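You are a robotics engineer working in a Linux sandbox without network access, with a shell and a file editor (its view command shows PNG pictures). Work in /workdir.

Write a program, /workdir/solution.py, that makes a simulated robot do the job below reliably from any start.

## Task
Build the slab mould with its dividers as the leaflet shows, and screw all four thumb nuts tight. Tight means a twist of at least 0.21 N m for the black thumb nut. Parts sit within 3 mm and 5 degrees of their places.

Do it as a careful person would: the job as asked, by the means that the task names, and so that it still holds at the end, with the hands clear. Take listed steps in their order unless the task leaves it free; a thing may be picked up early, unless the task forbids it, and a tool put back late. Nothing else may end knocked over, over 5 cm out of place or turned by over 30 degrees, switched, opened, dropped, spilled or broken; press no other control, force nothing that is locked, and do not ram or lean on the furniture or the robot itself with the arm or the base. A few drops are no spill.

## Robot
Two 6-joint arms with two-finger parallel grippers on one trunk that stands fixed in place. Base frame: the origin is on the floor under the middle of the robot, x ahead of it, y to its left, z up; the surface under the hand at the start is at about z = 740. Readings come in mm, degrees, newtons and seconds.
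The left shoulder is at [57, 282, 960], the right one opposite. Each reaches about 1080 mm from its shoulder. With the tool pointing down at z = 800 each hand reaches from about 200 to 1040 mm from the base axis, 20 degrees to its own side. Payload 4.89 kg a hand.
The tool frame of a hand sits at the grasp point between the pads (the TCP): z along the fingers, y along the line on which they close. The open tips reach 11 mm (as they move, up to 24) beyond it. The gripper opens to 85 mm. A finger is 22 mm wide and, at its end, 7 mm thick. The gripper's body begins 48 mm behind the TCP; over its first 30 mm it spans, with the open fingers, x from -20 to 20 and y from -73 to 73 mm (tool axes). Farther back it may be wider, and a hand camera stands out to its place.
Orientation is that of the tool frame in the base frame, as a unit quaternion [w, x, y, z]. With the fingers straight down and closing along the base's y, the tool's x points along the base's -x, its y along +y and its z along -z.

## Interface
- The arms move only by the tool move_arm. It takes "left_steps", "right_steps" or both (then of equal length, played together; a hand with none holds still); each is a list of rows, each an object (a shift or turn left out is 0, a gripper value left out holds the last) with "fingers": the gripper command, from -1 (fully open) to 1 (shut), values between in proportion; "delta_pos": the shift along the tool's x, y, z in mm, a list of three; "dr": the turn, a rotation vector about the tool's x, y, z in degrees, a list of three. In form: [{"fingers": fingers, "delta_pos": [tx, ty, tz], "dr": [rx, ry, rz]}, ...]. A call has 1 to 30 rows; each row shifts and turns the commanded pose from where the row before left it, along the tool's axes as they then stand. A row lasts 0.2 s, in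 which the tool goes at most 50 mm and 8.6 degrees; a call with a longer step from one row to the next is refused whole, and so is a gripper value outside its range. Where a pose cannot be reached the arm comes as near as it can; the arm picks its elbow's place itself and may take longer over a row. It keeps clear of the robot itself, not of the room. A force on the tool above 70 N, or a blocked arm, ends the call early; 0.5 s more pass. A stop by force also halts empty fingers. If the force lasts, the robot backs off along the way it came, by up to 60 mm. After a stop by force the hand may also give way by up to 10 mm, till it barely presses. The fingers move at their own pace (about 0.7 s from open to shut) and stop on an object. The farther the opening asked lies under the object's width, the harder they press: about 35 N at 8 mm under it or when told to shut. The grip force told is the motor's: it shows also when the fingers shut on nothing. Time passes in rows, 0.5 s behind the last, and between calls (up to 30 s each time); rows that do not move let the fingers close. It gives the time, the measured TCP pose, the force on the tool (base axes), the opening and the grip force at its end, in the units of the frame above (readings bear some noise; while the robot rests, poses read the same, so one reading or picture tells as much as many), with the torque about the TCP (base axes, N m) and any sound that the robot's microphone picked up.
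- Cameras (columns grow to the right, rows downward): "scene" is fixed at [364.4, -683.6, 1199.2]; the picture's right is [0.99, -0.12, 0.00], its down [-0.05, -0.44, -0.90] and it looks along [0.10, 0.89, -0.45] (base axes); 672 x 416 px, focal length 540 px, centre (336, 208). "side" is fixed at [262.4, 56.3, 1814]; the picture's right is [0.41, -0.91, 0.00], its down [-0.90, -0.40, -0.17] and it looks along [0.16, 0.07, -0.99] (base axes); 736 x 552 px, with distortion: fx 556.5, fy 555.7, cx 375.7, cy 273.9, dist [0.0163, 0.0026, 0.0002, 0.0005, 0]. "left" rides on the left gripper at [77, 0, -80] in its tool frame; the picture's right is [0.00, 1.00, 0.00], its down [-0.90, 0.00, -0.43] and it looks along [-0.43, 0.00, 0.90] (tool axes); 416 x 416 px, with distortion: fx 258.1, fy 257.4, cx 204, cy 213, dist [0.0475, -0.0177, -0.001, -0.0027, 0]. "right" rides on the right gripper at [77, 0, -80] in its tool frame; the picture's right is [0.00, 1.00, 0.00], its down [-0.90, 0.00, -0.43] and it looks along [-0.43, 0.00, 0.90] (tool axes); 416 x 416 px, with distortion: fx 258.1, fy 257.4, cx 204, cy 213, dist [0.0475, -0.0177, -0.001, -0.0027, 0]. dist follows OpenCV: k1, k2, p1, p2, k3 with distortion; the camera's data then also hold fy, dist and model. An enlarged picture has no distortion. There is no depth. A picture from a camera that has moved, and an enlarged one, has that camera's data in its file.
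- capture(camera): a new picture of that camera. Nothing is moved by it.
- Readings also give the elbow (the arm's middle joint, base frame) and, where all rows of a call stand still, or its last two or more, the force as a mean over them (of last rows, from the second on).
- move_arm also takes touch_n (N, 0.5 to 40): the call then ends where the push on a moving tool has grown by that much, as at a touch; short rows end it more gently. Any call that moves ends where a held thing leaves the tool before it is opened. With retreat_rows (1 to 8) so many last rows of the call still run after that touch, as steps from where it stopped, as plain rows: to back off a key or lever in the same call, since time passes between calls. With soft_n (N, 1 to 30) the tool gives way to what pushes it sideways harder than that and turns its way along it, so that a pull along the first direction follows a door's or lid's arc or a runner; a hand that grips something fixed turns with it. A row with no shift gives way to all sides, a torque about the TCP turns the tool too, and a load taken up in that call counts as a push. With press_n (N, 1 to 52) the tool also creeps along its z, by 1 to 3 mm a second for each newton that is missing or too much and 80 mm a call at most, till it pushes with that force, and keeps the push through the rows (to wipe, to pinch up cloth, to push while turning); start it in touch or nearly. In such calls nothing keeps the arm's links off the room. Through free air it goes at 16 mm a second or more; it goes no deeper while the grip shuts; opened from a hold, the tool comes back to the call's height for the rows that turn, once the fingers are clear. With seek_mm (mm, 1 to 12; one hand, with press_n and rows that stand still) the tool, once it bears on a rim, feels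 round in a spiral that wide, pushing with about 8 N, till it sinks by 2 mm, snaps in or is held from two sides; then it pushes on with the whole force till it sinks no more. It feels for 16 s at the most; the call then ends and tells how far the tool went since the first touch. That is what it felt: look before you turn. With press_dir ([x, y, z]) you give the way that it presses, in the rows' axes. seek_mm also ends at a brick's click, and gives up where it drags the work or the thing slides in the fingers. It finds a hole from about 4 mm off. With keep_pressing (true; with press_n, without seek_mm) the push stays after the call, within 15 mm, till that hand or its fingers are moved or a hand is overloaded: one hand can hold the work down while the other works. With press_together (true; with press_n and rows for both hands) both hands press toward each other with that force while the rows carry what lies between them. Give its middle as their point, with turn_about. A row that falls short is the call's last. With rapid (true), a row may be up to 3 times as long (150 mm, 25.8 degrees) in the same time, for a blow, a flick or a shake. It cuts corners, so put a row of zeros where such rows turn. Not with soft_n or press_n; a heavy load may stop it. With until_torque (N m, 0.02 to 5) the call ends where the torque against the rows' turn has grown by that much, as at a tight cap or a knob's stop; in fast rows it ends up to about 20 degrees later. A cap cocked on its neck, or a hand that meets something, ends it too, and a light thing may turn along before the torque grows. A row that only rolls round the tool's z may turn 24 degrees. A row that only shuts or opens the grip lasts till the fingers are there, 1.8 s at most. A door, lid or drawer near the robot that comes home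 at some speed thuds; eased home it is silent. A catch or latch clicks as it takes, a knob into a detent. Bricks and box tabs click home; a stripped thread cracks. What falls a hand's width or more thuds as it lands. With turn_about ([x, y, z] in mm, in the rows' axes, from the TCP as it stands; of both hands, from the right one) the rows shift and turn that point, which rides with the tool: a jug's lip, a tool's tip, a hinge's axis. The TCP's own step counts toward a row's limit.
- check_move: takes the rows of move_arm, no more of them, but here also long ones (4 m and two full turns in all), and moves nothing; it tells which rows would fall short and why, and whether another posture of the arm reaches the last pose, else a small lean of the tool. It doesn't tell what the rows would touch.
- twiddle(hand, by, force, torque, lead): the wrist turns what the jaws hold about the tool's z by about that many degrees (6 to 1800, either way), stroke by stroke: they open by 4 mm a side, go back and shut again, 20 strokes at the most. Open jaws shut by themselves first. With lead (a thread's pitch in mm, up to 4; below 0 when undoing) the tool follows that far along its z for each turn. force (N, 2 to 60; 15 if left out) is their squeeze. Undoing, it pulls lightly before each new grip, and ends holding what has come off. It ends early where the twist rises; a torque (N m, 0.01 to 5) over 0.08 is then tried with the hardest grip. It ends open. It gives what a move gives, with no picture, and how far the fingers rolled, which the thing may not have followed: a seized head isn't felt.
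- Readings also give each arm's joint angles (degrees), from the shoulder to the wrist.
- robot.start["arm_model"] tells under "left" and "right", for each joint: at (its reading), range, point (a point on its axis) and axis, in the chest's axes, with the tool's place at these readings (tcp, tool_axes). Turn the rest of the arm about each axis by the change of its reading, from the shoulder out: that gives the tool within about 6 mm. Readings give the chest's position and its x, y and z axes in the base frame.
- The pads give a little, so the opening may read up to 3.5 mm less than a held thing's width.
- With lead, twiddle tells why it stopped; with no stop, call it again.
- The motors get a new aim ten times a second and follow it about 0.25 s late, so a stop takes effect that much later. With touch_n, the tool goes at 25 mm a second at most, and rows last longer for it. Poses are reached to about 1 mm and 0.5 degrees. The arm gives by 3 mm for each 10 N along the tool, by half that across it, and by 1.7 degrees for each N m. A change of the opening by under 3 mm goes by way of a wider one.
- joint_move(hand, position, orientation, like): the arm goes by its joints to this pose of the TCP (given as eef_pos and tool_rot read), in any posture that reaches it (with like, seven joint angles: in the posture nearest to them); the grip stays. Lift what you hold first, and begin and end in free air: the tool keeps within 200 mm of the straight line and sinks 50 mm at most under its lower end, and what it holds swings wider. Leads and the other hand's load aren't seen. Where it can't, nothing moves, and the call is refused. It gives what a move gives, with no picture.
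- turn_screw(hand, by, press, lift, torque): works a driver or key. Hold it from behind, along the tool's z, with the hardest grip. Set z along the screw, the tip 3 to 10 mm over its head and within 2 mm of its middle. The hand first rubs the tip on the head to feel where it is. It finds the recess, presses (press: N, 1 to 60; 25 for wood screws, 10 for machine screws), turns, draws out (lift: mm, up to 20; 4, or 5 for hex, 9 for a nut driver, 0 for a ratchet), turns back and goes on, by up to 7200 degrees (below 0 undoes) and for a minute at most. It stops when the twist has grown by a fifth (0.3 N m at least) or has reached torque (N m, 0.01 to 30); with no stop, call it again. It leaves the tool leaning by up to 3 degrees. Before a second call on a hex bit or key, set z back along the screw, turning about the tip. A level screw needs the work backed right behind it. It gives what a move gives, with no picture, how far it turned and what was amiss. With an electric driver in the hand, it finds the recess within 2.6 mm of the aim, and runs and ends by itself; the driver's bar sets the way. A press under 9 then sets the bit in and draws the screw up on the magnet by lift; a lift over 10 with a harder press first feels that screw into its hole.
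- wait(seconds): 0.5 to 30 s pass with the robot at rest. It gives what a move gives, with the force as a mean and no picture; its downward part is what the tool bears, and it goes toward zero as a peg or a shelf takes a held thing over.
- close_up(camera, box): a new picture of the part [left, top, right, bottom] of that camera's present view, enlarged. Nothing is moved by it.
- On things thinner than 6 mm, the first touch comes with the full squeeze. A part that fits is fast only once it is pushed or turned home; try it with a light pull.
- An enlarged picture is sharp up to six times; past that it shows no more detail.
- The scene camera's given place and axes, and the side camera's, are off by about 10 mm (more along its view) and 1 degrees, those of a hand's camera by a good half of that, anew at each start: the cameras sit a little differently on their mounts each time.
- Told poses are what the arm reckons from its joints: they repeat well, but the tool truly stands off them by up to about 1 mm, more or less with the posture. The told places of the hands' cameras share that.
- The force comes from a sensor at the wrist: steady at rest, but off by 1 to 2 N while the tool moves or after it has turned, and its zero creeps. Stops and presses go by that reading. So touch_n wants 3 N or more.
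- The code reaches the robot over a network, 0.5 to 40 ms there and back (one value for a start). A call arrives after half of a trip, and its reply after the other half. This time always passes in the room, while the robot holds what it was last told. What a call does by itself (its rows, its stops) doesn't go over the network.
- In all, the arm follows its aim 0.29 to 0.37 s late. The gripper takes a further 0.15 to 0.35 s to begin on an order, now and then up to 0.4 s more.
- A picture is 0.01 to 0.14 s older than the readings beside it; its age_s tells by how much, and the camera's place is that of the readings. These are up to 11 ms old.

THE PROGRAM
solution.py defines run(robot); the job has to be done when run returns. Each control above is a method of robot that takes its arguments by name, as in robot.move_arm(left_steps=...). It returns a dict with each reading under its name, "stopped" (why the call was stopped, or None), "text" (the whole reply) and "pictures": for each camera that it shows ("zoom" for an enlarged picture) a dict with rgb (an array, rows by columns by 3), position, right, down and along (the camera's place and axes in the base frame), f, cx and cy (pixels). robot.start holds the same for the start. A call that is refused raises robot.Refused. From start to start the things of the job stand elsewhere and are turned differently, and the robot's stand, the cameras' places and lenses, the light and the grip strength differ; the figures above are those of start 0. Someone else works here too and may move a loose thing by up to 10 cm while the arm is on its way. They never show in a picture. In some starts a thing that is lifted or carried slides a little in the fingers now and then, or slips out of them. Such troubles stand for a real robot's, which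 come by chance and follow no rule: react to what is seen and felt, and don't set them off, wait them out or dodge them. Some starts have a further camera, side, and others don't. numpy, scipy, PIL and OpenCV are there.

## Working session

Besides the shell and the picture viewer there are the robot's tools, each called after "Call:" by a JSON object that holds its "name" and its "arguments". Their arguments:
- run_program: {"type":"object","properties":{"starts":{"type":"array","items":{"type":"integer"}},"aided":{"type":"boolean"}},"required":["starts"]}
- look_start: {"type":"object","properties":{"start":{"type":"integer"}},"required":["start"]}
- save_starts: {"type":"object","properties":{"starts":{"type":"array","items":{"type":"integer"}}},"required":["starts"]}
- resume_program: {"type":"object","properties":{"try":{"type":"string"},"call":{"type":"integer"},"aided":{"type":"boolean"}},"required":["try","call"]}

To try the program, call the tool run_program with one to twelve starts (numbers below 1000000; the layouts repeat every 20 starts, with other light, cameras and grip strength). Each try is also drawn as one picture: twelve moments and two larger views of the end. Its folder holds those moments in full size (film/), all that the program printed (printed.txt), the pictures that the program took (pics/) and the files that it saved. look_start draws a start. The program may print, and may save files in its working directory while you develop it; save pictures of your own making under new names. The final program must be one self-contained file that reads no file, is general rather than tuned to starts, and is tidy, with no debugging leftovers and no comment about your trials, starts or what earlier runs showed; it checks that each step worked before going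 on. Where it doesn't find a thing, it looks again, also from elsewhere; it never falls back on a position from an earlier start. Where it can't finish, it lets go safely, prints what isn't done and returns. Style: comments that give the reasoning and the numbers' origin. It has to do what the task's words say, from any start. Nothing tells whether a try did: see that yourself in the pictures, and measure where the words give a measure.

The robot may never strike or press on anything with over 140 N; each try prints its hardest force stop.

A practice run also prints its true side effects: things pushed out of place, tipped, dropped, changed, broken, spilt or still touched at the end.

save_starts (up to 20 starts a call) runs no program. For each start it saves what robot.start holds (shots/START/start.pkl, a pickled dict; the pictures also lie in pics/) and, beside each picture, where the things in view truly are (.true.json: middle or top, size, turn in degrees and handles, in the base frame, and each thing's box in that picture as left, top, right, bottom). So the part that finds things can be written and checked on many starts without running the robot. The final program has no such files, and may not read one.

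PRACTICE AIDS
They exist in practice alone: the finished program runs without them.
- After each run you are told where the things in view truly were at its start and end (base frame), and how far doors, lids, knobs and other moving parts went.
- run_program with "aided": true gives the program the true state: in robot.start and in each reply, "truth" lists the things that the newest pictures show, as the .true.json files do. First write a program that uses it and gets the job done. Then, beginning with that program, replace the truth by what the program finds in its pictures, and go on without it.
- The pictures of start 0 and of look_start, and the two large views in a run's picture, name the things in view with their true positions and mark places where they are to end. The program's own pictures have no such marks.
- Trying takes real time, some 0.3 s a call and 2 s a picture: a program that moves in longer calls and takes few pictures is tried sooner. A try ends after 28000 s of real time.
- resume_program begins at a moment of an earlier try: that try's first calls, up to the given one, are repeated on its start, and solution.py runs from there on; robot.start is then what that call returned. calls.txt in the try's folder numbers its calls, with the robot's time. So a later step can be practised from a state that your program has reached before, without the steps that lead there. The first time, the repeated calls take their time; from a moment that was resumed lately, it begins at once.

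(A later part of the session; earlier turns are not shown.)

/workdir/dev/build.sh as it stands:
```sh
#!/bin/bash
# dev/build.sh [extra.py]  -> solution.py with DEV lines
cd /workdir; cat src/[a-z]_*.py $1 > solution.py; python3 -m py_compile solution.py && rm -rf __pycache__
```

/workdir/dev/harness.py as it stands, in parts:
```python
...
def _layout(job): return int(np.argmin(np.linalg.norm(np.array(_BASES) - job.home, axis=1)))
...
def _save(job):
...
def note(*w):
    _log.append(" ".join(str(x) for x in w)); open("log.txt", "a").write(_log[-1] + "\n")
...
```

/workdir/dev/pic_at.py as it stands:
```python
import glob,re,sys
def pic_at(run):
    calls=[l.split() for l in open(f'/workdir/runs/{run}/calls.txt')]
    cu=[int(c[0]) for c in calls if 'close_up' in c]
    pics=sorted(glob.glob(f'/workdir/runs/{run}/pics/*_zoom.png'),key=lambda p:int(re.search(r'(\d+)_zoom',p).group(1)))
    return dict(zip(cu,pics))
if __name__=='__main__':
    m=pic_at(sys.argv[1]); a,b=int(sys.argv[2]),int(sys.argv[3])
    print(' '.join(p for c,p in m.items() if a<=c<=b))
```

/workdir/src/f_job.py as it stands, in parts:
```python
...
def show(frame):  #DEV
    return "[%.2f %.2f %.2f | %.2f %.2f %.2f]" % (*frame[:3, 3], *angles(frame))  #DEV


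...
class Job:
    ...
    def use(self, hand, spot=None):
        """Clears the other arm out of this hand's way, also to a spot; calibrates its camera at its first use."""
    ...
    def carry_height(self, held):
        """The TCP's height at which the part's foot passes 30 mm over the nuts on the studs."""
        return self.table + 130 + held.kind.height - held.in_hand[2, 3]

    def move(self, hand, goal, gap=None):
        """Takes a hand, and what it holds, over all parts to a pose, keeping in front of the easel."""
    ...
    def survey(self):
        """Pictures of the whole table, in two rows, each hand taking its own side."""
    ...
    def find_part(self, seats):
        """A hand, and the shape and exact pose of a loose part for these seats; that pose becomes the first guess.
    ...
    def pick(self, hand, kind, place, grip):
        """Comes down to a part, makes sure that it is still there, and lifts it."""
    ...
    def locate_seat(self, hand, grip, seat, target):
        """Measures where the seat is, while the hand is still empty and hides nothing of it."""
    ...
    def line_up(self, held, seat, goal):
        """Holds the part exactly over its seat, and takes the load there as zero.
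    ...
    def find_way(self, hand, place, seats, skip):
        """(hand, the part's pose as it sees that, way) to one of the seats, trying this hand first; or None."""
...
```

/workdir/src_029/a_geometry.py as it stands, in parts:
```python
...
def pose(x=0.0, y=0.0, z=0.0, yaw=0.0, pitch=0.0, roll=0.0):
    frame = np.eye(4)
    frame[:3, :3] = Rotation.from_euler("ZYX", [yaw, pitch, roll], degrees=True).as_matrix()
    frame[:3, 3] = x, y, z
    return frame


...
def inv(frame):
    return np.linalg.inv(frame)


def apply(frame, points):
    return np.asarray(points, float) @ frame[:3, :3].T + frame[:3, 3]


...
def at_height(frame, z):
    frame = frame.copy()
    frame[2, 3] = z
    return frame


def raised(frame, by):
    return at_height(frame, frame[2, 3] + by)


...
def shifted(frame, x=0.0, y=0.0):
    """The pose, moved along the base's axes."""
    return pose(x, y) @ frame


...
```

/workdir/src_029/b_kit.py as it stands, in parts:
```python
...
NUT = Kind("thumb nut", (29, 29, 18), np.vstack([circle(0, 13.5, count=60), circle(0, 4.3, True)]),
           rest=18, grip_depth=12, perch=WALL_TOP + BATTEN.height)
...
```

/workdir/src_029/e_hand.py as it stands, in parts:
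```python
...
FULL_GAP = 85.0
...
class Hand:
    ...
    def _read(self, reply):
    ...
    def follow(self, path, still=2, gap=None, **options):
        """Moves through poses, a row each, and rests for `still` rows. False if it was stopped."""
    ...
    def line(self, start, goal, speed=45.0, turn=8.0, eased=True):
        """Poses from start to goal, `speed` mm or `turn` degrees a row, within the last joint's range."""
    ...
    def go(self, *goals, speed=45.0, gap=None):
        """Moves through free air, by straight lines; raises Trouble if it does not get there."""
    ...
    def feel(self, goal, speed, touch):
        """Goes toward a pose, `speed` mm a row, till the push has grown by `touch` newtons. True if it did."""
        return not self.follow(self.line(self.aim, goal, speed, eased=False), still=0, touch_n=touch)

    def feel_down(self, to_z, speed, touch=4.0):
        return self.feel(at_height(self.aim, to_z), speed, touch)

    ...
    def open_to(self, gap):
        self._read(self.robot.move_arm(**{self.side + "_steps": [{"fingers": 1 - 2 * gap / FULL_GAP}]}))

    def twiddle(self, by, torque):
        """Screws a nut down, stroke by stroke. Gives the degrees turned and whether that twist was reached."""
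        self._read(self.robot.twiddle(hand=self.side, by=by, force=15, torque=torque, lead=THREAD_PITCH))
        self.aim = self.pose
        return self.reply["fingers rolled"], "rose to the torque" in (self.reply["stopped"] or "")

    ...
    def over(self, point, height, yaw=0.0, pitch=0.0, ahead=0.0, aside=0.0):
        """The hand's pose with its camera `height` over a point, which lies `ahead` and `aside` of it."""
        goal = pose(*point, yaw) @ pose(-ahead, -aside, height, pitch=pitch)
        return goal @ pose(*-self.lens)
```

```bash
cd /workdir && cat dev/x_fallen.py; cat dev/ed.py; python3 dev/pic_at.py 029_start30 1098 1300 | tail -30; tail -60 runs/029_start30/log.txt | cut -c1-220
```

```text
job.use(job.left); job.survey()
L=_layout(job)
kind,where={0:(LONG_WALL,'own'),1:(SHORT_WALL,'own'),2:(LONG_DIVIDER,'liner'),3:(SHORT_DIVIDER,'liner'),
            4:(SHORT_WALL,'liner'),5:(SHORT_DIVIDER,'table'),6:(LONG_DIVIDER,'table'),8:(SHORT_WALL,'own2')}[L]
seats=[s for s in job.steps if s[0].kind is kind][0]
if where=='own2': job.guesses_for(kind).reverse(); job.guesses[kind]=[g for g in job.guesses[kind] if abs(g[1,3]-283)<30]
hand,shape,place=job.find_part(seats)
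grip=pose(0,0,TIP_REACH-kind.grip_depth,0 if abs(yaw_of(place))<90 else 180)
held=job.pick(hand,kind,place,grip)
if where.startswith('own'): spot=at_height(place@grip,job.table); sign=1 if L==0 else -1
elif where=='liner': spot=job.mould@pose(yaw=-90+(80 if L==2 else 20)); sign=1 if L%2 else -1
else: spot=pose(690 if L==5 else 650,(0 if L==5 else -150)-(70 if L==5 else 0),job.table,40 if L==5 else -10); sign=1
if where=='table':
    spot=pose(job.home[0]+30,job.home[1]-215,job.table,0) if L==5 else pose(400,-150,job.table,0)
    spot=pose(*{5:(470,-420,job.table,20),6:(520,-500,job.table,-10)}[L])
goal=spot@pose(0,0,25 if kind is LONG_WALL else 12)@pose(roll=(50 if kind is LONG_WALL else 30)*sign)@pose(0,0,kind.height-held.in_hand[2,3])
job.move(hand,at_height(spot,job.carry_height(held))); hand.go(goal,speed=20)
hand.held=None; hand.open_to(40); hand.go(backed(goal,60))
job.dropped,job.overview=True,[]
note("LAID",kind.name,where)
def fake_fit(held,grip,seat,target):
    job.move(held.hand,at_height(job.mould@target@inv(held.in_hand),job.carry_height(held)))
    note("FINAL in_hand",show(held.in_hand)); _last.clear(); held.sight(SHIFT,3); held.sight(IN_FINGERS,3); robot.capture(camera="scene")
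    raise SystemExit
job.fit_part=fake_fit
if not kind.grooved: job.locate_seat=lambda *a:None
_ho=job.hand_over
def ho(flat,grip):
    r=_ho(flat,grip); robot.capture(camera="scene"); return r
job.hand_over=ho
job.fill(seats)
def sub(path, old, new):
    s=open(path).read(); assert s.count(old)==1,(path,old[:50],s.count(old)); open(path,'w').write(s.replace(old,new))
def between(path,a,b,new):
    s=open(path).read(); i=s.index(a); j=s.index(b,i); open(path,'w').write(s[:i]+new+s[j:])
J='/workdir/src/f_job.py'; H='/workdir/src/e_hand.py'; F='/workdir/src/d_fit.py'; V='/workdir/src/c_vision.py'; K='/workdir/src/b_kit.py'; G='/workdir/src/a_geometry.py'; D='/workdir/dev/harness.py'
/workdir/runs/029_start30/pics/1167_zoom.png /workdir/runs/029_start30/pics/1169_zoom.png /workdir/runs/029_start30/pics/1171_zoom.png /workdir/runs/029_start30/pics/1174_zoom.png /workdir/runs/029_start30/pics/1178_zoom.png /workdir/runs/029_start30/pics/1180_zoom.png /workdir/runs/029_start30/pics/1182_zoom.png /workdir/runs/029_start30/pics/1184_zoom.png /workdir/runs/029_start30/pics/1187_zoom.png /workdir/runs/029_start30/pics/1188_zoom.png /workdir/runs/029_start30/pics/1191_zoom.png /workdir/runs/029_start30/pics/1193_zoom.png /workdir/runs/029_start30/pics/1195_zoom.png /workdir/runs/029_start30/pics/1197_zoom.png /workdir/runs/029_start30/pics/1199_zoom.png /workdir/runs/029_start30/pics/1203_zoom.png /workdir/runs/029_start30/pics/1205_zoom.png /workdir/runs/029_start30/pics/1207_zoom.png /workdir/runs/029_start30/pics/1209_zoom.png /workdir/runs/029_start30/pics/1212_zoom.png /workdir/runs/029_start30/pics/1213_zoom.png /workdir/runs/029_start30/pics/1215_zoom.png /workdir/runs/029_start30/pics/1217_zoom.png /workdir/runs/029_start30/pics/1220_zoom.png /workdir/runs/029_start30/pics/1222_zoom.png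 /workdir/runs/029_start30/pics/1225_zoom.png /workdir/runs/029_start30/pics/1227_zoom.png /workdir/runs/029_start30/pics/1229_zoom.png /workdir/runs/029_start30/pics/1231_zoom.png /workdir/runs/029_start30/pics/1234_zoom.png /workdir/runs/029_start30/pics/1235_zoom.png /workdir/runs/029_start30/pics/1237_zoom.png /workdir/runs/029_start30/pics/1239_zoom.png /workdir/runs/029_start30/pics/1241_zoom.png /workdir/runs/029_start30/pics/1243_zoom.png /workdir/runs/029_start30/pics/1246_zoom.png /workdir/runs/029_start30/pics/1248_zoom.png /workdir/runs/029_start30/pics/1251_zoom.png /workdir/runs/029_start30/pics/1253_zoom.png /workdir/runs/029_start30/pics/1256_zoom.png /workdir/runs/029_start30/pics/1257_zoom.png /workdir/runs/029_start30/pics/1260_zoom.png /workdir/runs/029_start30/pics/1262_zoom.png /workdir/runs/029_start30/pics/1264_zoom.png /workdir/runs/029_start30/pics/1266_zoom.png /workdir/runs/029_start30/pics/1268_zoom.png /workdir/runs/029_start30/pics/1271_zoom.png /workdir/runs/029_start30/pics/1273_zoom.png /workdir/runs/029_start30/pics/1275_zoom.png /workdir/runs/029_start30/pics/1277_zoom.png /workdir/runs/029_start30/pics/1280_zoom.png /workdir/runs/029_start30/pics/1281_zoom.png /workdir/runs/029_start30/pics/1285_zoom.png /workdir/runs/029_start30/pics/1287_zoom.png /workdir/runs/029_start30/pics/1289_zoom.png /workdir/runs/029_start30/pics/1291_zoom.png /workdir/runs/029_start30/pics/1293_zoom.png /workdir/runs/029_start30/pics/1296_zoom.png /workdir/runs/029_start30/pics/1298_zoom.png /workdir/runs/029_start30/pics/1300_zoom.png /workdir/runs/029_start30/pics/1302_zoom.png /workdir/runs/029_start30/pics/1305_zoom.png /workdir/runs/029_start30/pics/1306_zoom.png /workdir/runs/029_start30/pics/1311_zoom.png /workdir/runs/029_start30/pics/1313_zoom.png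 /workdir/runs/029_start30/pics/1315_zoom.png /workdir/runs/029_start30/pics/1317_zoom.png /workdir/runs/029_start30/pics/1319_zoom.png /workdir/runs/029_start30/pics/1323_zoom.png /workdir/runs/029_start30/pics/1325_zoom.png /workdir/runs/029_start30/pics/1327_zoom.png /workdir/runs/029_start30/pics/1329_zoom.png /workdir/runs/029_start30/pics/1333_zoom.png /workdir/runs/029_start30/pics/1334_zoom.png /workdir/runs/029_start30/pics/1338_zoom.png /workdir/runs/029_start30/pics/1340_zoom.png /workdir/runs/029_start30/pics/1342_zoom.png /workdir/runs/029_start30/pics/1344_zoom.png /workdir/runs/029_start30/pics/1346_zoom.png /workdir/runs/029_start30/pics/1349_zoom.png /workdir/runs/029_start30/pics/1351_zoom.png /workdir/runs/029_start30/pics/1353_zoom.png /workdir/runs/029_start30/pics/1355_zoom.png /workdir/runs/029_start30/pics/1358_zoom.png /workdir/runs/029_start30/pics/1359_zoom.png /workdir/runs/029_start30/pics/1363_zoom.png
  align 0 0.46
  sight [-0.23 0.13 0.00 | -0.00 0.00 -0.00] 0.81 1.00 g -0.00 gap 28.4
  in hand [-0.17 0.13 -11.66 | 0.00 0.11 0.00]
!! failure: the thumb nut has slipped out of the fingers
stopped: stopped in row 1 (left hand): the held thing left the tool; the commanded pose is now the measured one
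!! failure: the left arm was stopped on its way: stopped in row 1 (left hand): the held thing left the tool; the commanded pose is now the measured one
#### saved at call 1098 done 15 t 2207.0
missed by [3.18 -1.14 1.64 | -0.43 -0.06 0.28]
guesses thumb nut [(0.78, 498.0, -32.0, 759.0), (0.25, 582.0, 72.0, 835.0), (0.25, 574.0, 286.0, 835.0)]
inspect thumb nut [498.00 -32.00 759.15 | 0.00 0.00 0.00] -> [497.50 -34.00 759.15 | 0.00 0.00 0.00] [0.79]
  fits [502.54 -34.45 759.15 | 0.00 0.00 0.00] along 0.21 across 0.06 g -0.01 [(np.float64(0.21), np.float64(0.06), 759)]
missed by [1.20 -1.20 1.50 | 0.11 0.00 -0.23]
guesses thumb nut [(0.78, 498.0, -32.0, 758.0)]
inspect thumb nut [498.00 -32.00 757.64 | 0.00 0.00 0.00] -> [499.00 -34.00 757.64 | 0.00 0.00 0.00] [0.82]
  fits [494.10 -32.89 757.64 | 0.00 0.00 0.00] along 0.19 across 0.25 g -0.09 [(np.float64(0.19), np.float64(0.25), 758)]
!! failure: no loose thumb nut is to be seen
#### saved at call 1145 done 15 t 2279.1
missed by [0.69 1.49 -0.77 | -0.13 0.06 -0.10]
guesses thumb nut [(0.79, 498.0, -32.0, 759.0)]
inspect thumb nut [498.00 -32.00 759.15 | 0.00 0.00 0.00] -> [497.50 -34.00 759.15 | 0.00 0.00 0.00] [0.8]
  fits [502.24 -35.48 759.15 | 0.00 0.00 0.00] along 0.17 across 0.08 g 0.10 [(np.float64(0.17), np.float64(0.08), 759)]
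!! failure: no loose thumb nut is to be seen
#### saved at call 1167 done 15 t 2314.4
guesses thumb nut [(0.78, 498.0, -32.0, 758.0), (0.25, 574.0, 286.0, 834.0)]
inspect thumb nut [498.00 -32.00 757.64 | 0.00 0.00 0.00] -> [499.00 -34.00 757.64 | 0.00 0.00 0.00] [0.8]
  fits [493.87 -33.34 757.64 | 0.00 0.00 0.00] along 0.17 across 0.29 g 0.20 [(np.float64(0.17), np.float64(0.29), 758)]
!! failure: no loose thumb nut is to be seen
#### saved at call 1191 done 15 t 2352.2
guesses thumb nut [(0.78, 498.0, -32.0, 759.0), (0.26, 574.0, 286.0, 835.0)]
inspect thumb nut [498.00 -32.00 759.15 | 0.00 0.00 0.00] -> [497.50 -34.00 759.15 | 0.00 0.00 0.00] [0.81]
  fits [502.19 -36.12 759.15 | 0.00 0.00 0.00] along 0.19 across 0.10 g -0.04 [(np.float64(0.19), np.float64(0.1), 759)]
!! failure: no loose thumb nut is to be seen
#### saved at call 1216 done 15 t 2392.5
guesses thumb nut [(0.77, 498.0, -32.0, 759.0), (0.26, 574.0, 286.0, 835.0)]
inspect thumb nut [498.00 -32.00 759.15 | 0.00 0.00 0.00] -> [497.50 -34.00 759.15 | 0.00 0.00 0.00] [0.81]
  fits [502.60 -34.19 759.15 | 0.00 0.00 0.00] along 0.21 across 0.08 g -0.05 [(np.float64(0.21), np.float64(0.08), 759)]
missed by [1.50 -2.10 -1.10 | -0.11 0.00 0.11]
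!! failure: no loose thumb nut is to be seen
#### saved at call 1242 done 15 t 2434.1
missed by [-1.75 1.56 0.29 | 0.11 0.06 -0.01]
guesses thumb nut [(0.79, 498.0, -34.0, 759.0), (0.26, 574.0, 286.0, 835.0)]
inspect thumb nut [498.00 -34.00 759.15 | 0.00 0.00 0.00] -> [497.50 -34.50 759.15 | 0.00 0.00 0.00] [0.81]
  fits [502.72 -35.33 759.15 | 0.00 0.00 0.00] along 0.17 across 0.10 g 0.21 [(np.float64(0.17), np.float64(0.1), 759)]
!! failure: no loose thumb nut is to be seen
#### saved at call 1268 done 15 t 2475.7
guesses thumb nut [(0.8, 498.0, -34.0, 759.0), (0.26, 574.0, 288.0, 835.0)]
inspect thumb nut [498.00 -34.00 759.15 | 0.00 0.00 0.00] -> [497.50 -34.50 759.15 | 0.00 0.00 0.00] [0.82]
  fits [502.33 -34.36 759.15 | 0.00 0.00 0.00] along 0.21 across 0.10 g -0.01 [(np.float64(0.21), np.float64(0.1), 759)]
!! failure: no loose thumb nut is to be seen
Traceback (most recent call last):
  File "solution.py", line 1832, in run
    job.work()
    ~~~~~~~~^^
  File "solution.py", line 1704, in work
    self.fill(seats)
    ~~~~~~~~~^^^^^^^
  File "solution.py", line 1699, in fill
    raise GiveUp(f"no {seats[0].kind.name} went in at {ATTEMPTS} attempts")
<run_path>.GiveUp: no thumb nut went in at 9 attempts
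```

```bash
cd /workdir && cat > dev/x_nut2.py <<'E'
L=_layout(job) if job.home is not None else None
job.use(job.left); job.survey()
L=_layout(job)
kind=NUT
def take(seats):
    hand,shape,place=job.find_part(seats)
    hand,place,(grip,seat,target)=job.find_way(hand,place,seats,0)
    job.locate_seat(hand,grip,seat,target)
    held=job.pick(hand,kind,place,grip)
    return hand,held,seat,target
if L<4:
    hand,held,seat,target=take(job.steps[5 if L%2==0 else 7])
    spot=apply(job.mould,seat.place[:3,3])
    goal=pose(*spot,85)@inv(held.in_hand)
    def rep(w): note("@@",w,show(inv(goal)@hand.pose),"F",np.round(hand.force-hand.zero[0],1),"T",np.round(hand.torque-hand.zero[1],2),hand.gap,hand.reply["time"])
    trials=[(30,0,0,0),(60,0,0,0),(120,0,0,0),(170,0,0,0),(170,0,0,1),(170,1.0,0,1),(90,0,1.0,0),(90,0,0,2),(170,1.5,0,0)]
    for turn,dx,dy,deeper in trials:
        note("@@ TRIAL",turn,dx,dy,deeper)
        job.line_up(held,seat,shifted(goal,dx,dy))
        hand.feel_down(goal[2,3]+2,1.0); hand.follow([],still=3); rep("down")
        z0=hand.aim[2,3]
        if deeper: hand.follow([raised(hand.aim,-deeper)],still=3); rep("deeper")
        start=hand.aim
        n=math.ceil(turn/15)
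        hand.follow([start@pose(0,0,-1.25*k/n*turn/360,-turn*k/n) for k in range(1,n+1)],still=3); rep("turned")
        hand.follow([raised(hand.aim,0.2)],still=0,touch_n=20); hand.follow([],still=3); rep("cleared")
        caught=hand.feel(at_height(hand.aim,z0+5),1.0,7); hand.follow([],still=3); rep("pull %s"%caught)
        if caught:
            hand.follow([raised(hand.aim,-1)])
            cur=hand.aim; back=turn+40; n=math.ceil(back/15)
            hand.follow([cur@pose(0,0,1.25*k/n*back/360,back*k/n) for k in range(1,n+1)],still=3); rep("back")
            c2=hand.feel(at_height(hand.aim,z0+12),1.0,10); hand.follow([],still=3); rep("off %s"%c2)
            if c2:
                hand._read(robot.twiddle(hand=hand.side,by=-500,force=15,lead=-1.25)); hand.aim=hand.pose; rep("undone "+str(hand.reply["stopped"]))
                hand.open_to(0)
        hand.go(at_height(hand.aim,z0+15),speed=10)
else:
    rng=np.random.default_rng(L)
    for k in range(4):
        hand,held,seat,target=take(job.steps[5+k])
        job.guesses[NUT].pop(0)
        o=held.origin[:3,3]
        job.move(hand,pose(o[0],o[1],job.carry_height(held)))
        d=rng.normal(size=2); d*=40/np.linalg.norm(d)
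        path=hand.line(hand.aim,shifted(hand.aim,*d),speed=[8,15,25,8][k],eased=False)
        hand.held=None
        hand.follow(path,gap=33,still=10)
        hand.go(hand.over((o[0],o[1],job.table),400,pitch=12),gap=FULL_GAP)
        r=robot.capture(camera=hand.side)
        for t in r.get("truth",[]):
            if "nut" in t["name"]: note("@@ nut",k,np.round(o),t["centre"],t["tilt"],t["foot_top_z"])
    robot.capture(camera="scene")
    _save(job)
E
echo '{"exec":"/workdir/dev/x_nut2.py"}' > dev/cfg.json; dev/build.sh dev/harness.py
```

```text
(no output)
```

View /workdir/runs/029_start30/pics/1188_zoom.png

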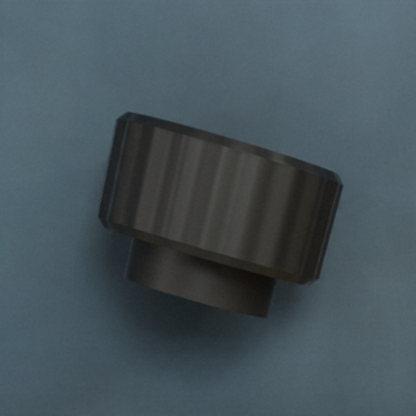

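Call:
{"name": "run_program", "arguments": {"starts": [0,1,2,3,4,5,6,8], "aided": true}}

```text
start 0: the program ran to its end; ended at 456 s after 324 calls; force stops 0; side effects: slab nut is still touched; picture: runs/030_start0/film.png
truly, at the start (base frame, mm): mould base middle [525.0, 164.0, 782.0], turned -91.0 degrees; long mould wall middle [553.0, 572.0, 762.0], turned 15.0 degrees; short mould wall middle [438.0, 408.0, 762.0], turned -94.0 degrees; long divider middle [478.0, -209.0, 783.0], turned 0.0 degrees; dark batten middle [355.0, 190.0, 747.0], turned 1.0 degrees; long mould wall middle [437.0, 464.0, 762.0], turned 0.0 degrees; short mould wall middle [477.0, 352.0, 762.0], turned 96.0 degrees; long divider middle [478.0, -245.0, 783.0], turned 0.0 degrees; dark batten middle [295.0, 257.0, 747.0], turned 179.0 degrees; short divider middle [478.0, -65.0, 783.0], turned 0.0 degrees; short divider middle [478.0, -101.0, 783.0], turned 0.0 degrees; short divider middle [478.0, -137.0, 783.0], turned 0.0 degrees; short divider middle [478.0, -173.0, 783.0], turned 0.0 degrees; black thumb nut middle [640.0, -114.0, 749.0], turned -38.0 degrees; black thumb nut middle [306.0, 79.0, 749.0], turned -176.0 degrees; black thumb nut middle [337.0, -116.0, 749.0], turned -6.0 degrees
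truly, at the end (base frame, mm): mould base middle [542.0, 179.0, 782.0], turned -94.0 degrees; long mould wall middle [553.0, 572.0, 762.0], turned 15.0 degrees; short mould wall middle [438.0, 408.0, 762.0], turned -94.0 degrees; long divider middle [478.0, -209.0, 783.0], turned 0.0 degrees; dark batten middle [355.0, 190.0, 747.0], turned 1.0 degrees; long mould wall middle [437.0, 464.0, 762.0], turned 0.0 degrees; short mould wall middle [477.0, 352.0, 762.0], turned 96.0 degrees; long divider middle [478.0, -245.0, 783.0], turned 0.0 degrees; dark batten middle [295.0, 257.0, 747.0], turned 179.0 degrees; short divider middle [478.0, -65.0, 783.0], turned 0.0 degrees; short divider middle [478.0, -101.0, 783.0], turned 0.0 degrees; short divider middle [478.0, -137.0, 783.0], turned 0.0 degrees; short divider middle [478.0, -173.0, 783.0], turned 0.0 degrees; black thumb nut middle [640.0, -114.0, 749.0], turned -38.0 degrees; black thumb nut middle [617.0, 297.0, 841.0], turned 110.0 degrees; black thumb nut middle [337.0, -116.0, 749.0], turned -6.0 degrees

start 1: the program ran to its end; ended at 454 s after 313 calls; force stops 0; side effects: slab nut is still touched; picture: runs/030_start1/film.png
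truly, at the start (base frame, mm): mould base middle [614.0, 119.0, 782.0], turned 94.0 degrees; long mould wall middle [512.0, 518.0, 762.0], turned 0.0 degrees; short mould wall middle [455.0, 421.0, 762.0], turned 99.0 degrees; long divider middle [528.0, -249.0, 783.0], turned 6.0 degrees; dark batten middle [421.0, 232.0, 747.0], turned 179.0 degrees; long mould wall middle [504.0, 617.0, 762.0], turned -166.0 degrees; short mould wall middle [566.0, 354.0, 762.0], turned -102.0 degrees; long divider middle [531.0, -285.0, 783.0], turned 6.0 degrees; dark batten middle [364.0, 222.0, 747.0], turned 4.0 degrees; short divider middle [513.0, -106.0, 783.0], turned 6.0 degrees; short divider middle [516.0, -141.0, 783.0], turned 6.0 degrees; short divider middle [520.0, -177.0, 783.0], turned 6.0 degrees; short divider middle [524.0, -213.0, 783.0], turned 6.0 degrees; black thumb nut middle [706.0, -93.0, 749.0], turned 48.0 degrees; black thumb nut middle [363.0, -163.0, 749.0], turned 146.0 degrees; black thumb nut middle [437.0, -38.0, 749.0], turned 21.0 degrees
truly, at the end (base frame, mm): mould base middle [621.0, 99.0, 782.0], turned 91.0 degrees; long mould wall middle [512.0, 518.0, 762.0], turned 0.0 degrees; short mould wall middle [455.0, 421.0, 762.0], turned 99.0 degrees; long divider middle [528.0, -249.0, 783.0], turned 6.0 degrees; dark batten middle [421.0, 232.0, 747.0], turned 179.0 degrees; long mould wall middle [504.0, 617.0, 762.0], turned -166.0 degrees; short mould wall middle [566.0, 354.0, 762.0], turned -102.0 degrees; long divider middle [531.0, -285.0, 783.0], turned 6.0 degrees; dark batten middle [364.0, 222.0, 747.0], turned 4.0 degrees; short divider middle [513.0, -106.0, 783.0], turned 6.0 degrees; short divider middle [516.0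, -141.0, 783.0], turned 6.0 degrees; short divider middle [520.0, -177.0, 783.0], turned 6.0 degrees; short divider middle [524.0, -213.0, 783.0], turned 6.0 degrees; black thumb nut middle [706.0, -93.0, 749.0], turned 48.0 degrees; black thumb nut middle [363.0, -163.0, 749.0], turned 146.0 degrees; black thumb nut middle [437.0, -38.0, 749.0], turned 21.0 degrees

start 2: the program ran to its end; ended at 317 s after 254 calls; force stops 0; side effects: none; picture: runs/030_start2/film.png
truly, at the start (base frame, mm): mould base middle [633.0, 91.0, 782.0], turned -99.0 degrees; long mould wall middle [697.0, 396.0, 762.0], turned 179.0 degrees; short mould wall middle [612.0, 304.0, 762.0], turned -86.0 degrees; long divider middle [648.0, -265.0, 783.0], turned -7.0 degrees; dark batten middle [469.0, 195.0, 747.0], turned -4.0 degrees; long mould wall middle [712.0, 520.0, 762.0], turned -9.0 degrees; short mould wall middle [465.0, 449.0, 762.0], turned 160.0 degrees; long divider middle [644.0, -301.0, 783.0], turned -7.0 degrees; dark batten middle [411.0, 236.0, 747.0], turned 179.0 degrees; short divider middle [665.0, -122.0, 783.0], turned -7.0 degrees; short divider middle [661.0, -158.0, 783.0], turned -7.0 degrees; short divider middle [657.0, -194.0, 783.0], turned -7.0 degrees; short divider middle [653.0, -229.0, 783.0], turned -7.0 degrees; black thumb nut middle [450.0, -150.0, 749.0], turned 72.0 degrees; black thumb nut middle [426.0, -88.0, 749.0], turned -149.0 degrees; black thumb nut middle [428.0, -7.0, 749.0], turned 115.0 degrees
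truly, at the end (base frame, mm): mould base middle [634.0, 99.0, 782.0], turned -97.0 degrees; long mould wall middle [697.0, 396.0, 762.0], turned 179.0 degrees; short mould wall middle [612.0, 304.0, 762.0], turned -86.0 degrees; long divider middle [648.0, -265.0, 783.0], turned -7.0 degrees; dark batten middle [469.0, 195.0, 747.0], turned -4.0 degrees; long mould wall middle [712.0, 520.0, 762.0], turned -9.0 degrees; short mould wall middle [465.0, 449.0, 762.0], turned 160.0 degrees; long divider middle [644.0, -301.0, 783.0], turned -7.0 degrees; dark batten middle [411.0, 236.0, 747.0], turned 179.0 degrees; short divider middle [665.0, -122.0, 783.0], turned -7.0 degrees; short divider middle [661.0, -158.0, 783.0], turned -7.0 degrees; short divider middle [657.0, -194.0, 783.0], turned -7.0 degrees; short divider middle [653.0, -229.0, 783.0], turned -7.0 degrees; black thumb nut middle [450.0, -150.0, 749.0], turned 72.0 degrees; black thumb nut middle [426.0, -88.0, 749.0], turned -149.0 degrees; black thumb nut middle [739.0, 219.0, 832.0], turned 61.0 degrees
ot self.follow(path, gap=gap):
           ~~~~~~~~~~~^^^^^^^^^^^^^^^
  File "solution.py", line 668, in follow
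    raise Slipped(f"the {lost.kind.name} has slipped out of the fingers")
<run_path>.Slipped: the thumb nut has slipped out of the fingers

start 3: the program ran to its end; ended at 155 s after 160 calls; force stops 0; side effects: none; picture: runs/030_start3/film.png
truly, at the start (base frame, mm): mould base middle [533.0, 97.0, 782.0], turned -80.0 degrees; long mould wall middle [534.0, 489.0, 762.0], turned 14.0 degrees; short mould wall middle [543.0, 348.0, 762.0], turned 79.0 degrees; long divider middle [532.0, -270.0, 783.0], turned -3.0 degrees; dark batten middle [374.0, 157.0, 747.0], turned 0.0 degrees; long mould wall middle [487.0, 411.0, 762.0], turned -3.0 degrees; short mould wall middle [488.0, 290.0, 762.0], turned -90.0 degrees; long divider middle [530.0, -306.0, 783.0], turned -3.0 degrees; dark batten middle [306.0, 173.0, 747.0], turned 8.0 degrees; short divider middle [540.0, -127.0, 783.0], turned -3.0 degrees; short divider middle [538.0, -163.0, 783.0], turned -3.0 degrees; short divider middle [536.0, -199.0, 783.0], turned -3.0 degrees; short divider middle [534.0, -235.0, 783.0], turned -3.0 degrees; black thumb nut middle [329.0, -87.0, 749.0], turned -138.0 degrees; black thumb nut middle [337.0, -342.0, 749.0], turned 107.0 degrees; black thumb nut middle [384.0, -173.0, 749.0], turned 52.0 degrees
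truly, at the end (base frame, mm): mould base middle [533.0, 97.0, 782.0], turned -80.0 degrees; long mould wall middle [534.0, 489.0, 762.0], turned 14.0 degrees; short mould wall middle [543.0, 348.0, 762.0], turned 79.0 degrees; long divider middle [532.0, -270.0, 783.0], turned -3.0 degrees; dark batten middle [374.0, 157.0, 747.0], turned 0.0 degrees; long mould wall middle [487.0, 411.0, 762.0], turned -3.0 degrees; short mould wall middle [488.0, 290.0, 762.0], turned -90.0 degrees; long divider middle [530.0, -306.0, 783.0], turned -3.0 degrees; dark batten middle [306.0, 173.0, 747.0], turned 8.0 degrees; short divider middle [540.0, -127.0, 783.0], turned -3.0 degrees; short divider middle [538.0, -163.0, 783.0], turned -3.0 degrees; short divider middle [536.0, -199.0, 783.0], turned -3.0 degrees; short divider middle [534.0, -235.0, 783.0], turned -3.0 degrees; black thumb nut middle [329.0, -87.0, 749.0], turned -138.0 degrees; black thumb nut middle [337.0, -342.0, 749.0], turned 107.0 degrees; black thumb nut middle [384.0, -173.0, 749.0], turned 52.0 degrees
  File "<string>", line 12, in <module>
  File "<string>", line 9, in take
  File "solution.py", line 1317, in pick
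    raise Trouble(f"the {kind.name} is no longer where it was seen")
<run_path>.Trouble: the thumb nut is no longer where it was seen

start 4: the program ran to its end; ended at 314 s after 249 calls; force stops 0; side effects: none; picture: runs/030_start4/film.png
truly, at the start (base frame, mm): mould base middle [596.0, 69.0, 782.0], turned -93.0 degrees; long mould wall middle [556.0, 412.0, 762.0], turned -2.0 degrees; short mould wall middle [559.0, 304.0, 762.0], turned -99.0 degrees; long divider middle [515.0, -261.0, 783.0], turned 2.0 degrees; dark batten middle [436.0, 120.0, 747.0], turned 6.0 degrees; long mould wall middle [567.0, 356.0, 762.0], turned -2.0 degrees; short mould wall middle [517.0, 253.0, 762.0], turned -90.0 degrees; long divider middle [516.0, -297.0, 783.0], turned 2.0 degrees; dark batten middle [342.0, 181.0, 747.0], turned -7.0 degrees; short divider middle [511.0, -117.0, 783.0], turned 2.0 degrees; short divider middle [512.0, -153.0, 783.0], turned 2.0 degrees; short divider middle [513.0, -189.0, 783.0], turned 2.0 degrees; short divider middle [514.0, -225.0, 783.0], turned 2.0 degrees; black thumb nut middle [362.0, 31.0, 749.0], turned -92.0 degrees; black thumb nut middle [382.0, -57.0, 749.0], turned -88.0 degrees; black thumb nut middle [413.0, 301.0, 749.0], turned -150.0 degrees
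truly, at the end (base frame, mm): mould base middle [596.0, 69.0, 782.0], turned -93.0 degrees; long mould wall middle [556.0, 412.0, 762.0], turned -2.0 degrees; short mould wall middle [559.0, 304.0, 762.0], turned -99.0 degrees; long divider middle [515.0, -261.0, 783.0], turned 2.0 degrees; dark batten middle [436.0, 120.0, 747.0], turned 6.0 degrees; long mould wall middle [567.0, 356.0, 762.0], turned -2.0 degrees; short mould wall middle [517.0, 253.0, 762.0], turned -90.0 degrees; long divider middle [516.0, -297.0, 783.0], turned 2.0 degrees; dark batten middle [342.0, 181.0, 747.0], turned -7.0 degrees; short divider middle [511.0, -117.0, 783.0], turned 2.0 degrees; short divider middle [512.0, -153.0, 783.0], turned 2.0 degrees; short divider middle [513.0, -189.0, 783.0], turned 2.0 degrees; short divider middle [514.0, -225.0, 783.0], turned 2.0 degrees; black thumb nut middle [374.0, 35.0, 749.0], turned -95.0 degrees; black thumb nut middle [365.0, -59.0, 749.0], turned -87.0 degrees; black thumb nut middle [405.0, 299.0, 749.0], turned -149.0 degrees

start 5: the program ran to its end; ended at 318 s after 253 calls; force stops 0; side effects: none; picture: runs/030_start5/film.png
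truly, at the start (base frame, mm): mould base middle [597.0, 137.0, 782.0], turned -96.0 degrees; long mould wall middle [568.0, 576.0, 762.0], turned -24.0 degrees; short mould wall middle [545.0, 393.0, 762.0], turned -95.0 degrees; long divider middle [526.0, -226.0, 783.0], turned 4.0 degrees; dark batten middle [438.0, 161.0, 747.0], turned 0.0 degrees; long mould wall middle [517.0, 450.0, 762.0], turned 4.0 degrees; short mould wall middle [580.0, 329.0, 762.0], turned -83.0 degrees; long divider middle [529.0, -262.0, 783.0], turned 4.0 degrees; dark batten middle [373.0, 155.0, 747.0], turned -175.0 degrees; short divider middle [516.0, -82.0, 783.0], turned 4.0 degrees; short divider middle [518.0, -118.0, 783.0], turned 4.0 degrees; short divider middle [521.0, -154.0, 783.0], turned 4.0 degrees; short divider middle [524.0, -190.0, 783.0], turned 4.0 degrees; black thumb nut middle [422.0, -7.0, 749.0], turned -180.0 degrees; black thumb nut middle [706.0, -61.0, 749.0], turned 163.0 degrees; black thumb nut middle [366.0, -193.0, 749.0], turned -54.0 degrees
truly, at the end (base frame, mm): mould base middle [597.0, 137.0, 782.0], turned -96.0 degrees; long mould wall middle [568.0, 576.0, 762.0], turned -24.0 degrees; short mould wall middle [545.0, 393.0, 762.0], turned -95.0 degrees; long divider middle [526.0, -226.0, 783.0], turned 4.0 degrees; dark batten middle [438.0, 161.0, 747.0], turned 0.0 degrees; long mould wall middle [517.0, 450.0, 762.0], turned 4.0 degrees; short mould wall middle [580.0, 329.0, 762.0], turned -83.0 degrees; long divider middle [529.0, -262.0, 783.0], turned 4.0 degrees; dark batten middle [373.0, 155.0, 747.0], turned -175.0 degrees; short divider middle [516.0, -82.0, 783.0], turned 4.0 degrees; short divider middle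 [518.0, -118.0, 783.0], turned 4.0 degrees; short divider middle [521.0, -154.0, 783.0], turned 4.0 degrees; short divider middle [524.0, -190.0, 783.0], turned 4.0 degrees; black thumb nut middle [421.0, -9.0, 749.0], turned -179.0 degrees; black thumb nut middle [728.0, -59.0, 749.0], turned 176.0 degrees; black thumb nut middle [357.0, -206.0, 749.0], turned -46.0 degrees

start 6: the program ran to its end; ended at 169 s after 165 calls; force stops 0; side effects: none; picture: runs/030_start6/film.png
truly, at the start (base frame, mm): mould base middle [535.0, 30.0, 782.0], turned -97.0 degrees; long mould wall middle [431.0, 459.0, 762.0], turned 17.0 degrees; short mould wall middle [550.0, 311.0, 762.0], turned -79.0 degrees; long divider middle [536.0, -331.0, 783.0], turned -9.0 degrees; dark batten middle [358.0, 213.0, 747.0], turned -9.0 degrees; long mould wall middle [599.0, 370.0, 762.0], turned -1.0 degrees; short mould wall middle [562.0, 226.0, 762.0], turned -88.0 degrees; long divider middle [531.0, -367.0, 783.0], turned -9.0 degrees; dark batten middle [286.0, 86.0, 747.0], turned -3.0 degrees; short divider middle [558.0, -189.0, 783.0], turned -9.0 degrees; short divider middle [553.0, -224.0, 783.0], turned -9.0 degrees; short divider middle [547.0, -260.0, 783.0], turned -9.0 degrees; short divider middle [542.0, -296.0, 783.0], turned -9.0 degrees; black thumb nut middle [357.0, -84.0, 749.0], turned -84.0 degrees; black thumb nut middle [408.0, -263.0, 749.0], turned 122.0 degrees; black thumb nut middle [428.0, 247.0, 749.0], turned -41.0 degrees
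truly, at the end (base frame, mm): mould base middle [535.0, 30.0, 782.0], turned -97.0 degrees; long mould wall middle [431.0, 459.0, 762.0], turned 17.0 degrees; short mould wall middle [550.0, 311.0, 762.0], turned -79.0 degrees; long divider middle [536.0, -331.0, 783.0], turned -9.0 degrees; dark batten middle [356.0, 213.0, 747.0], turned -8.0 degrees; long mould wall middle [599.0, 370.0, 762.0], turned -1.0 degrees; short mould wall middle [562.0, 226.0, 762.0], turned -88.0 degrees; long divider middle [531.0, -367.0, 783.0], turned -9.0 degrees; dark batten middle [286.0, 86.0, 747.0], turned -3.0 degrees; short divider middle [558.0, -189.0, 783.0], turned -9.0 degrees; short divider middle [553.0, -224.0, 783.0], turned -9.0 degrees; short divider middle [547.0, -260.0, 783.0], turned -9.0 degrees; short divider middle [542.0, -296.0, 783.0], turned -9.0 degrees; black thumb nut middle [357.0, -84.0, 749.0], turned -84.0 degrees; black thumb nut middle [408.0, -263.0, 749.0], turned 122.0 degrees; black thumb nut middle [390.0, 248.0, 749.0], turned -153.0 degrees
ot self.follow(path, gap=gap):
           ~~~~~~~~~~~^^^^^^^^^^^^^^^
  File "solution.py", line 668, in follow
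    raise Slipped(f"the {lost.kind.name} has slipped out of the fingers")
<run_path>.Slipped: the thumb nut has slipped out of the fingers

start 8: the program ran to its end; ended at 300 s after 240 calls; force stops 0; side effects: none; picture: runs/030_start8/film.png
truly, at the start (base frame, mm): mould base middle [511.0, 65.0, 782.0], turned -90.0 degrees; long mould wall middle [507.0, 533.0, 762.0], turned -171.0 degrees; short mould wall middle [485.0, 356.0, 762.0], turned 83.0 degrees; long divider middle [491.0, -285.0, 783.0], turned -3.0 degrees; dark batten middle [369.0, 188.0, 747.0], turned -3.0 degrees; long mould wall middle [493.0, 443.0, 762.0], turned 9.0 degrees; short mould wall middle [492.0, 283.0, 762.0], turned -105.0 degrees; long divider middle [489.0, -321.0, 783.0], turned -3.0 degrees; dark batten middle [300.0, 170.0, 747.0], turned -10.0 degrees; short divider middle [500.0, -141.0, 783.0], turned -3.0 degrees; short divider middle [498.0, -177.0, 783.0], turned -3.0 degrees; short divider middle [496.0, -213.0, 783.0], turned -3.0 degrees; short divider middle [493.0, -249.0, 783.0], turned -3.0 degrees; black thumb nut middle [311.0, -35.0, 749.0], turned -147.0 degrees; black thumb nut middle [273.0, -136.0, 749.0], turned 26.0 degrees; black thumb nut middle [343.0, -118.0, 749.0], turned -26.0 degrees
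truly, at the end (base frame, mm): mould base middle [511.0, 65.0, 782.0], turned -90.0 degrees; long mould wall middle [507.0, 533.0, 762.0], turned -171.0 degrees; short mould wall middle [485.0, 356.0, 762.0], turned 83.0 degrees; long divider middle [491.0, -285.0, 783.0], turned -3.0 degrees; dark batten middle [367.0, 189.0, 747.0], turned -5.0 degrees; long mould wall middle [493.0, 443.0, 762.0], turned 9.0 degrees; short mould wall middle [492.0, 283.0, 762.0], turned -105.0 degrees; long divider middle [489.0, -321.0, 783.0], turned -3.0 degrees; dark batten middle [300.0, 170.0, 747.0], turned -10.0 degrees; short divider middle [500.0, -141.0, 783.0], turned -3.0 degrees; short divider middle [498.0, -177.0, 783.0], turned -3.0 degrees; short divider middle [496.0, -213.0, 783.0], turned -3.0 degrees; short divider middle [493.0, -249.0, 783.0], turned -3.0 degrees; black thumb nut middle [290.0, -41.0, 749.0], turned -144.0 degrees; black thumb nut middle [339.0, -205.0, 749.0], turned 12.0 degrees; black thumb nut middle [370.0, -145.0, 749.0], turned 168.0 degrees
  File "<string>", line 40, in <module>
  File "<string>", line 9, in take
  File "solution.py", line 1317, in pick
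    raise Trouble(f"the {kind.name} is no longer where it was seen")
<run_path>.Trouble: the thumb nut is no longer where it was seen
```

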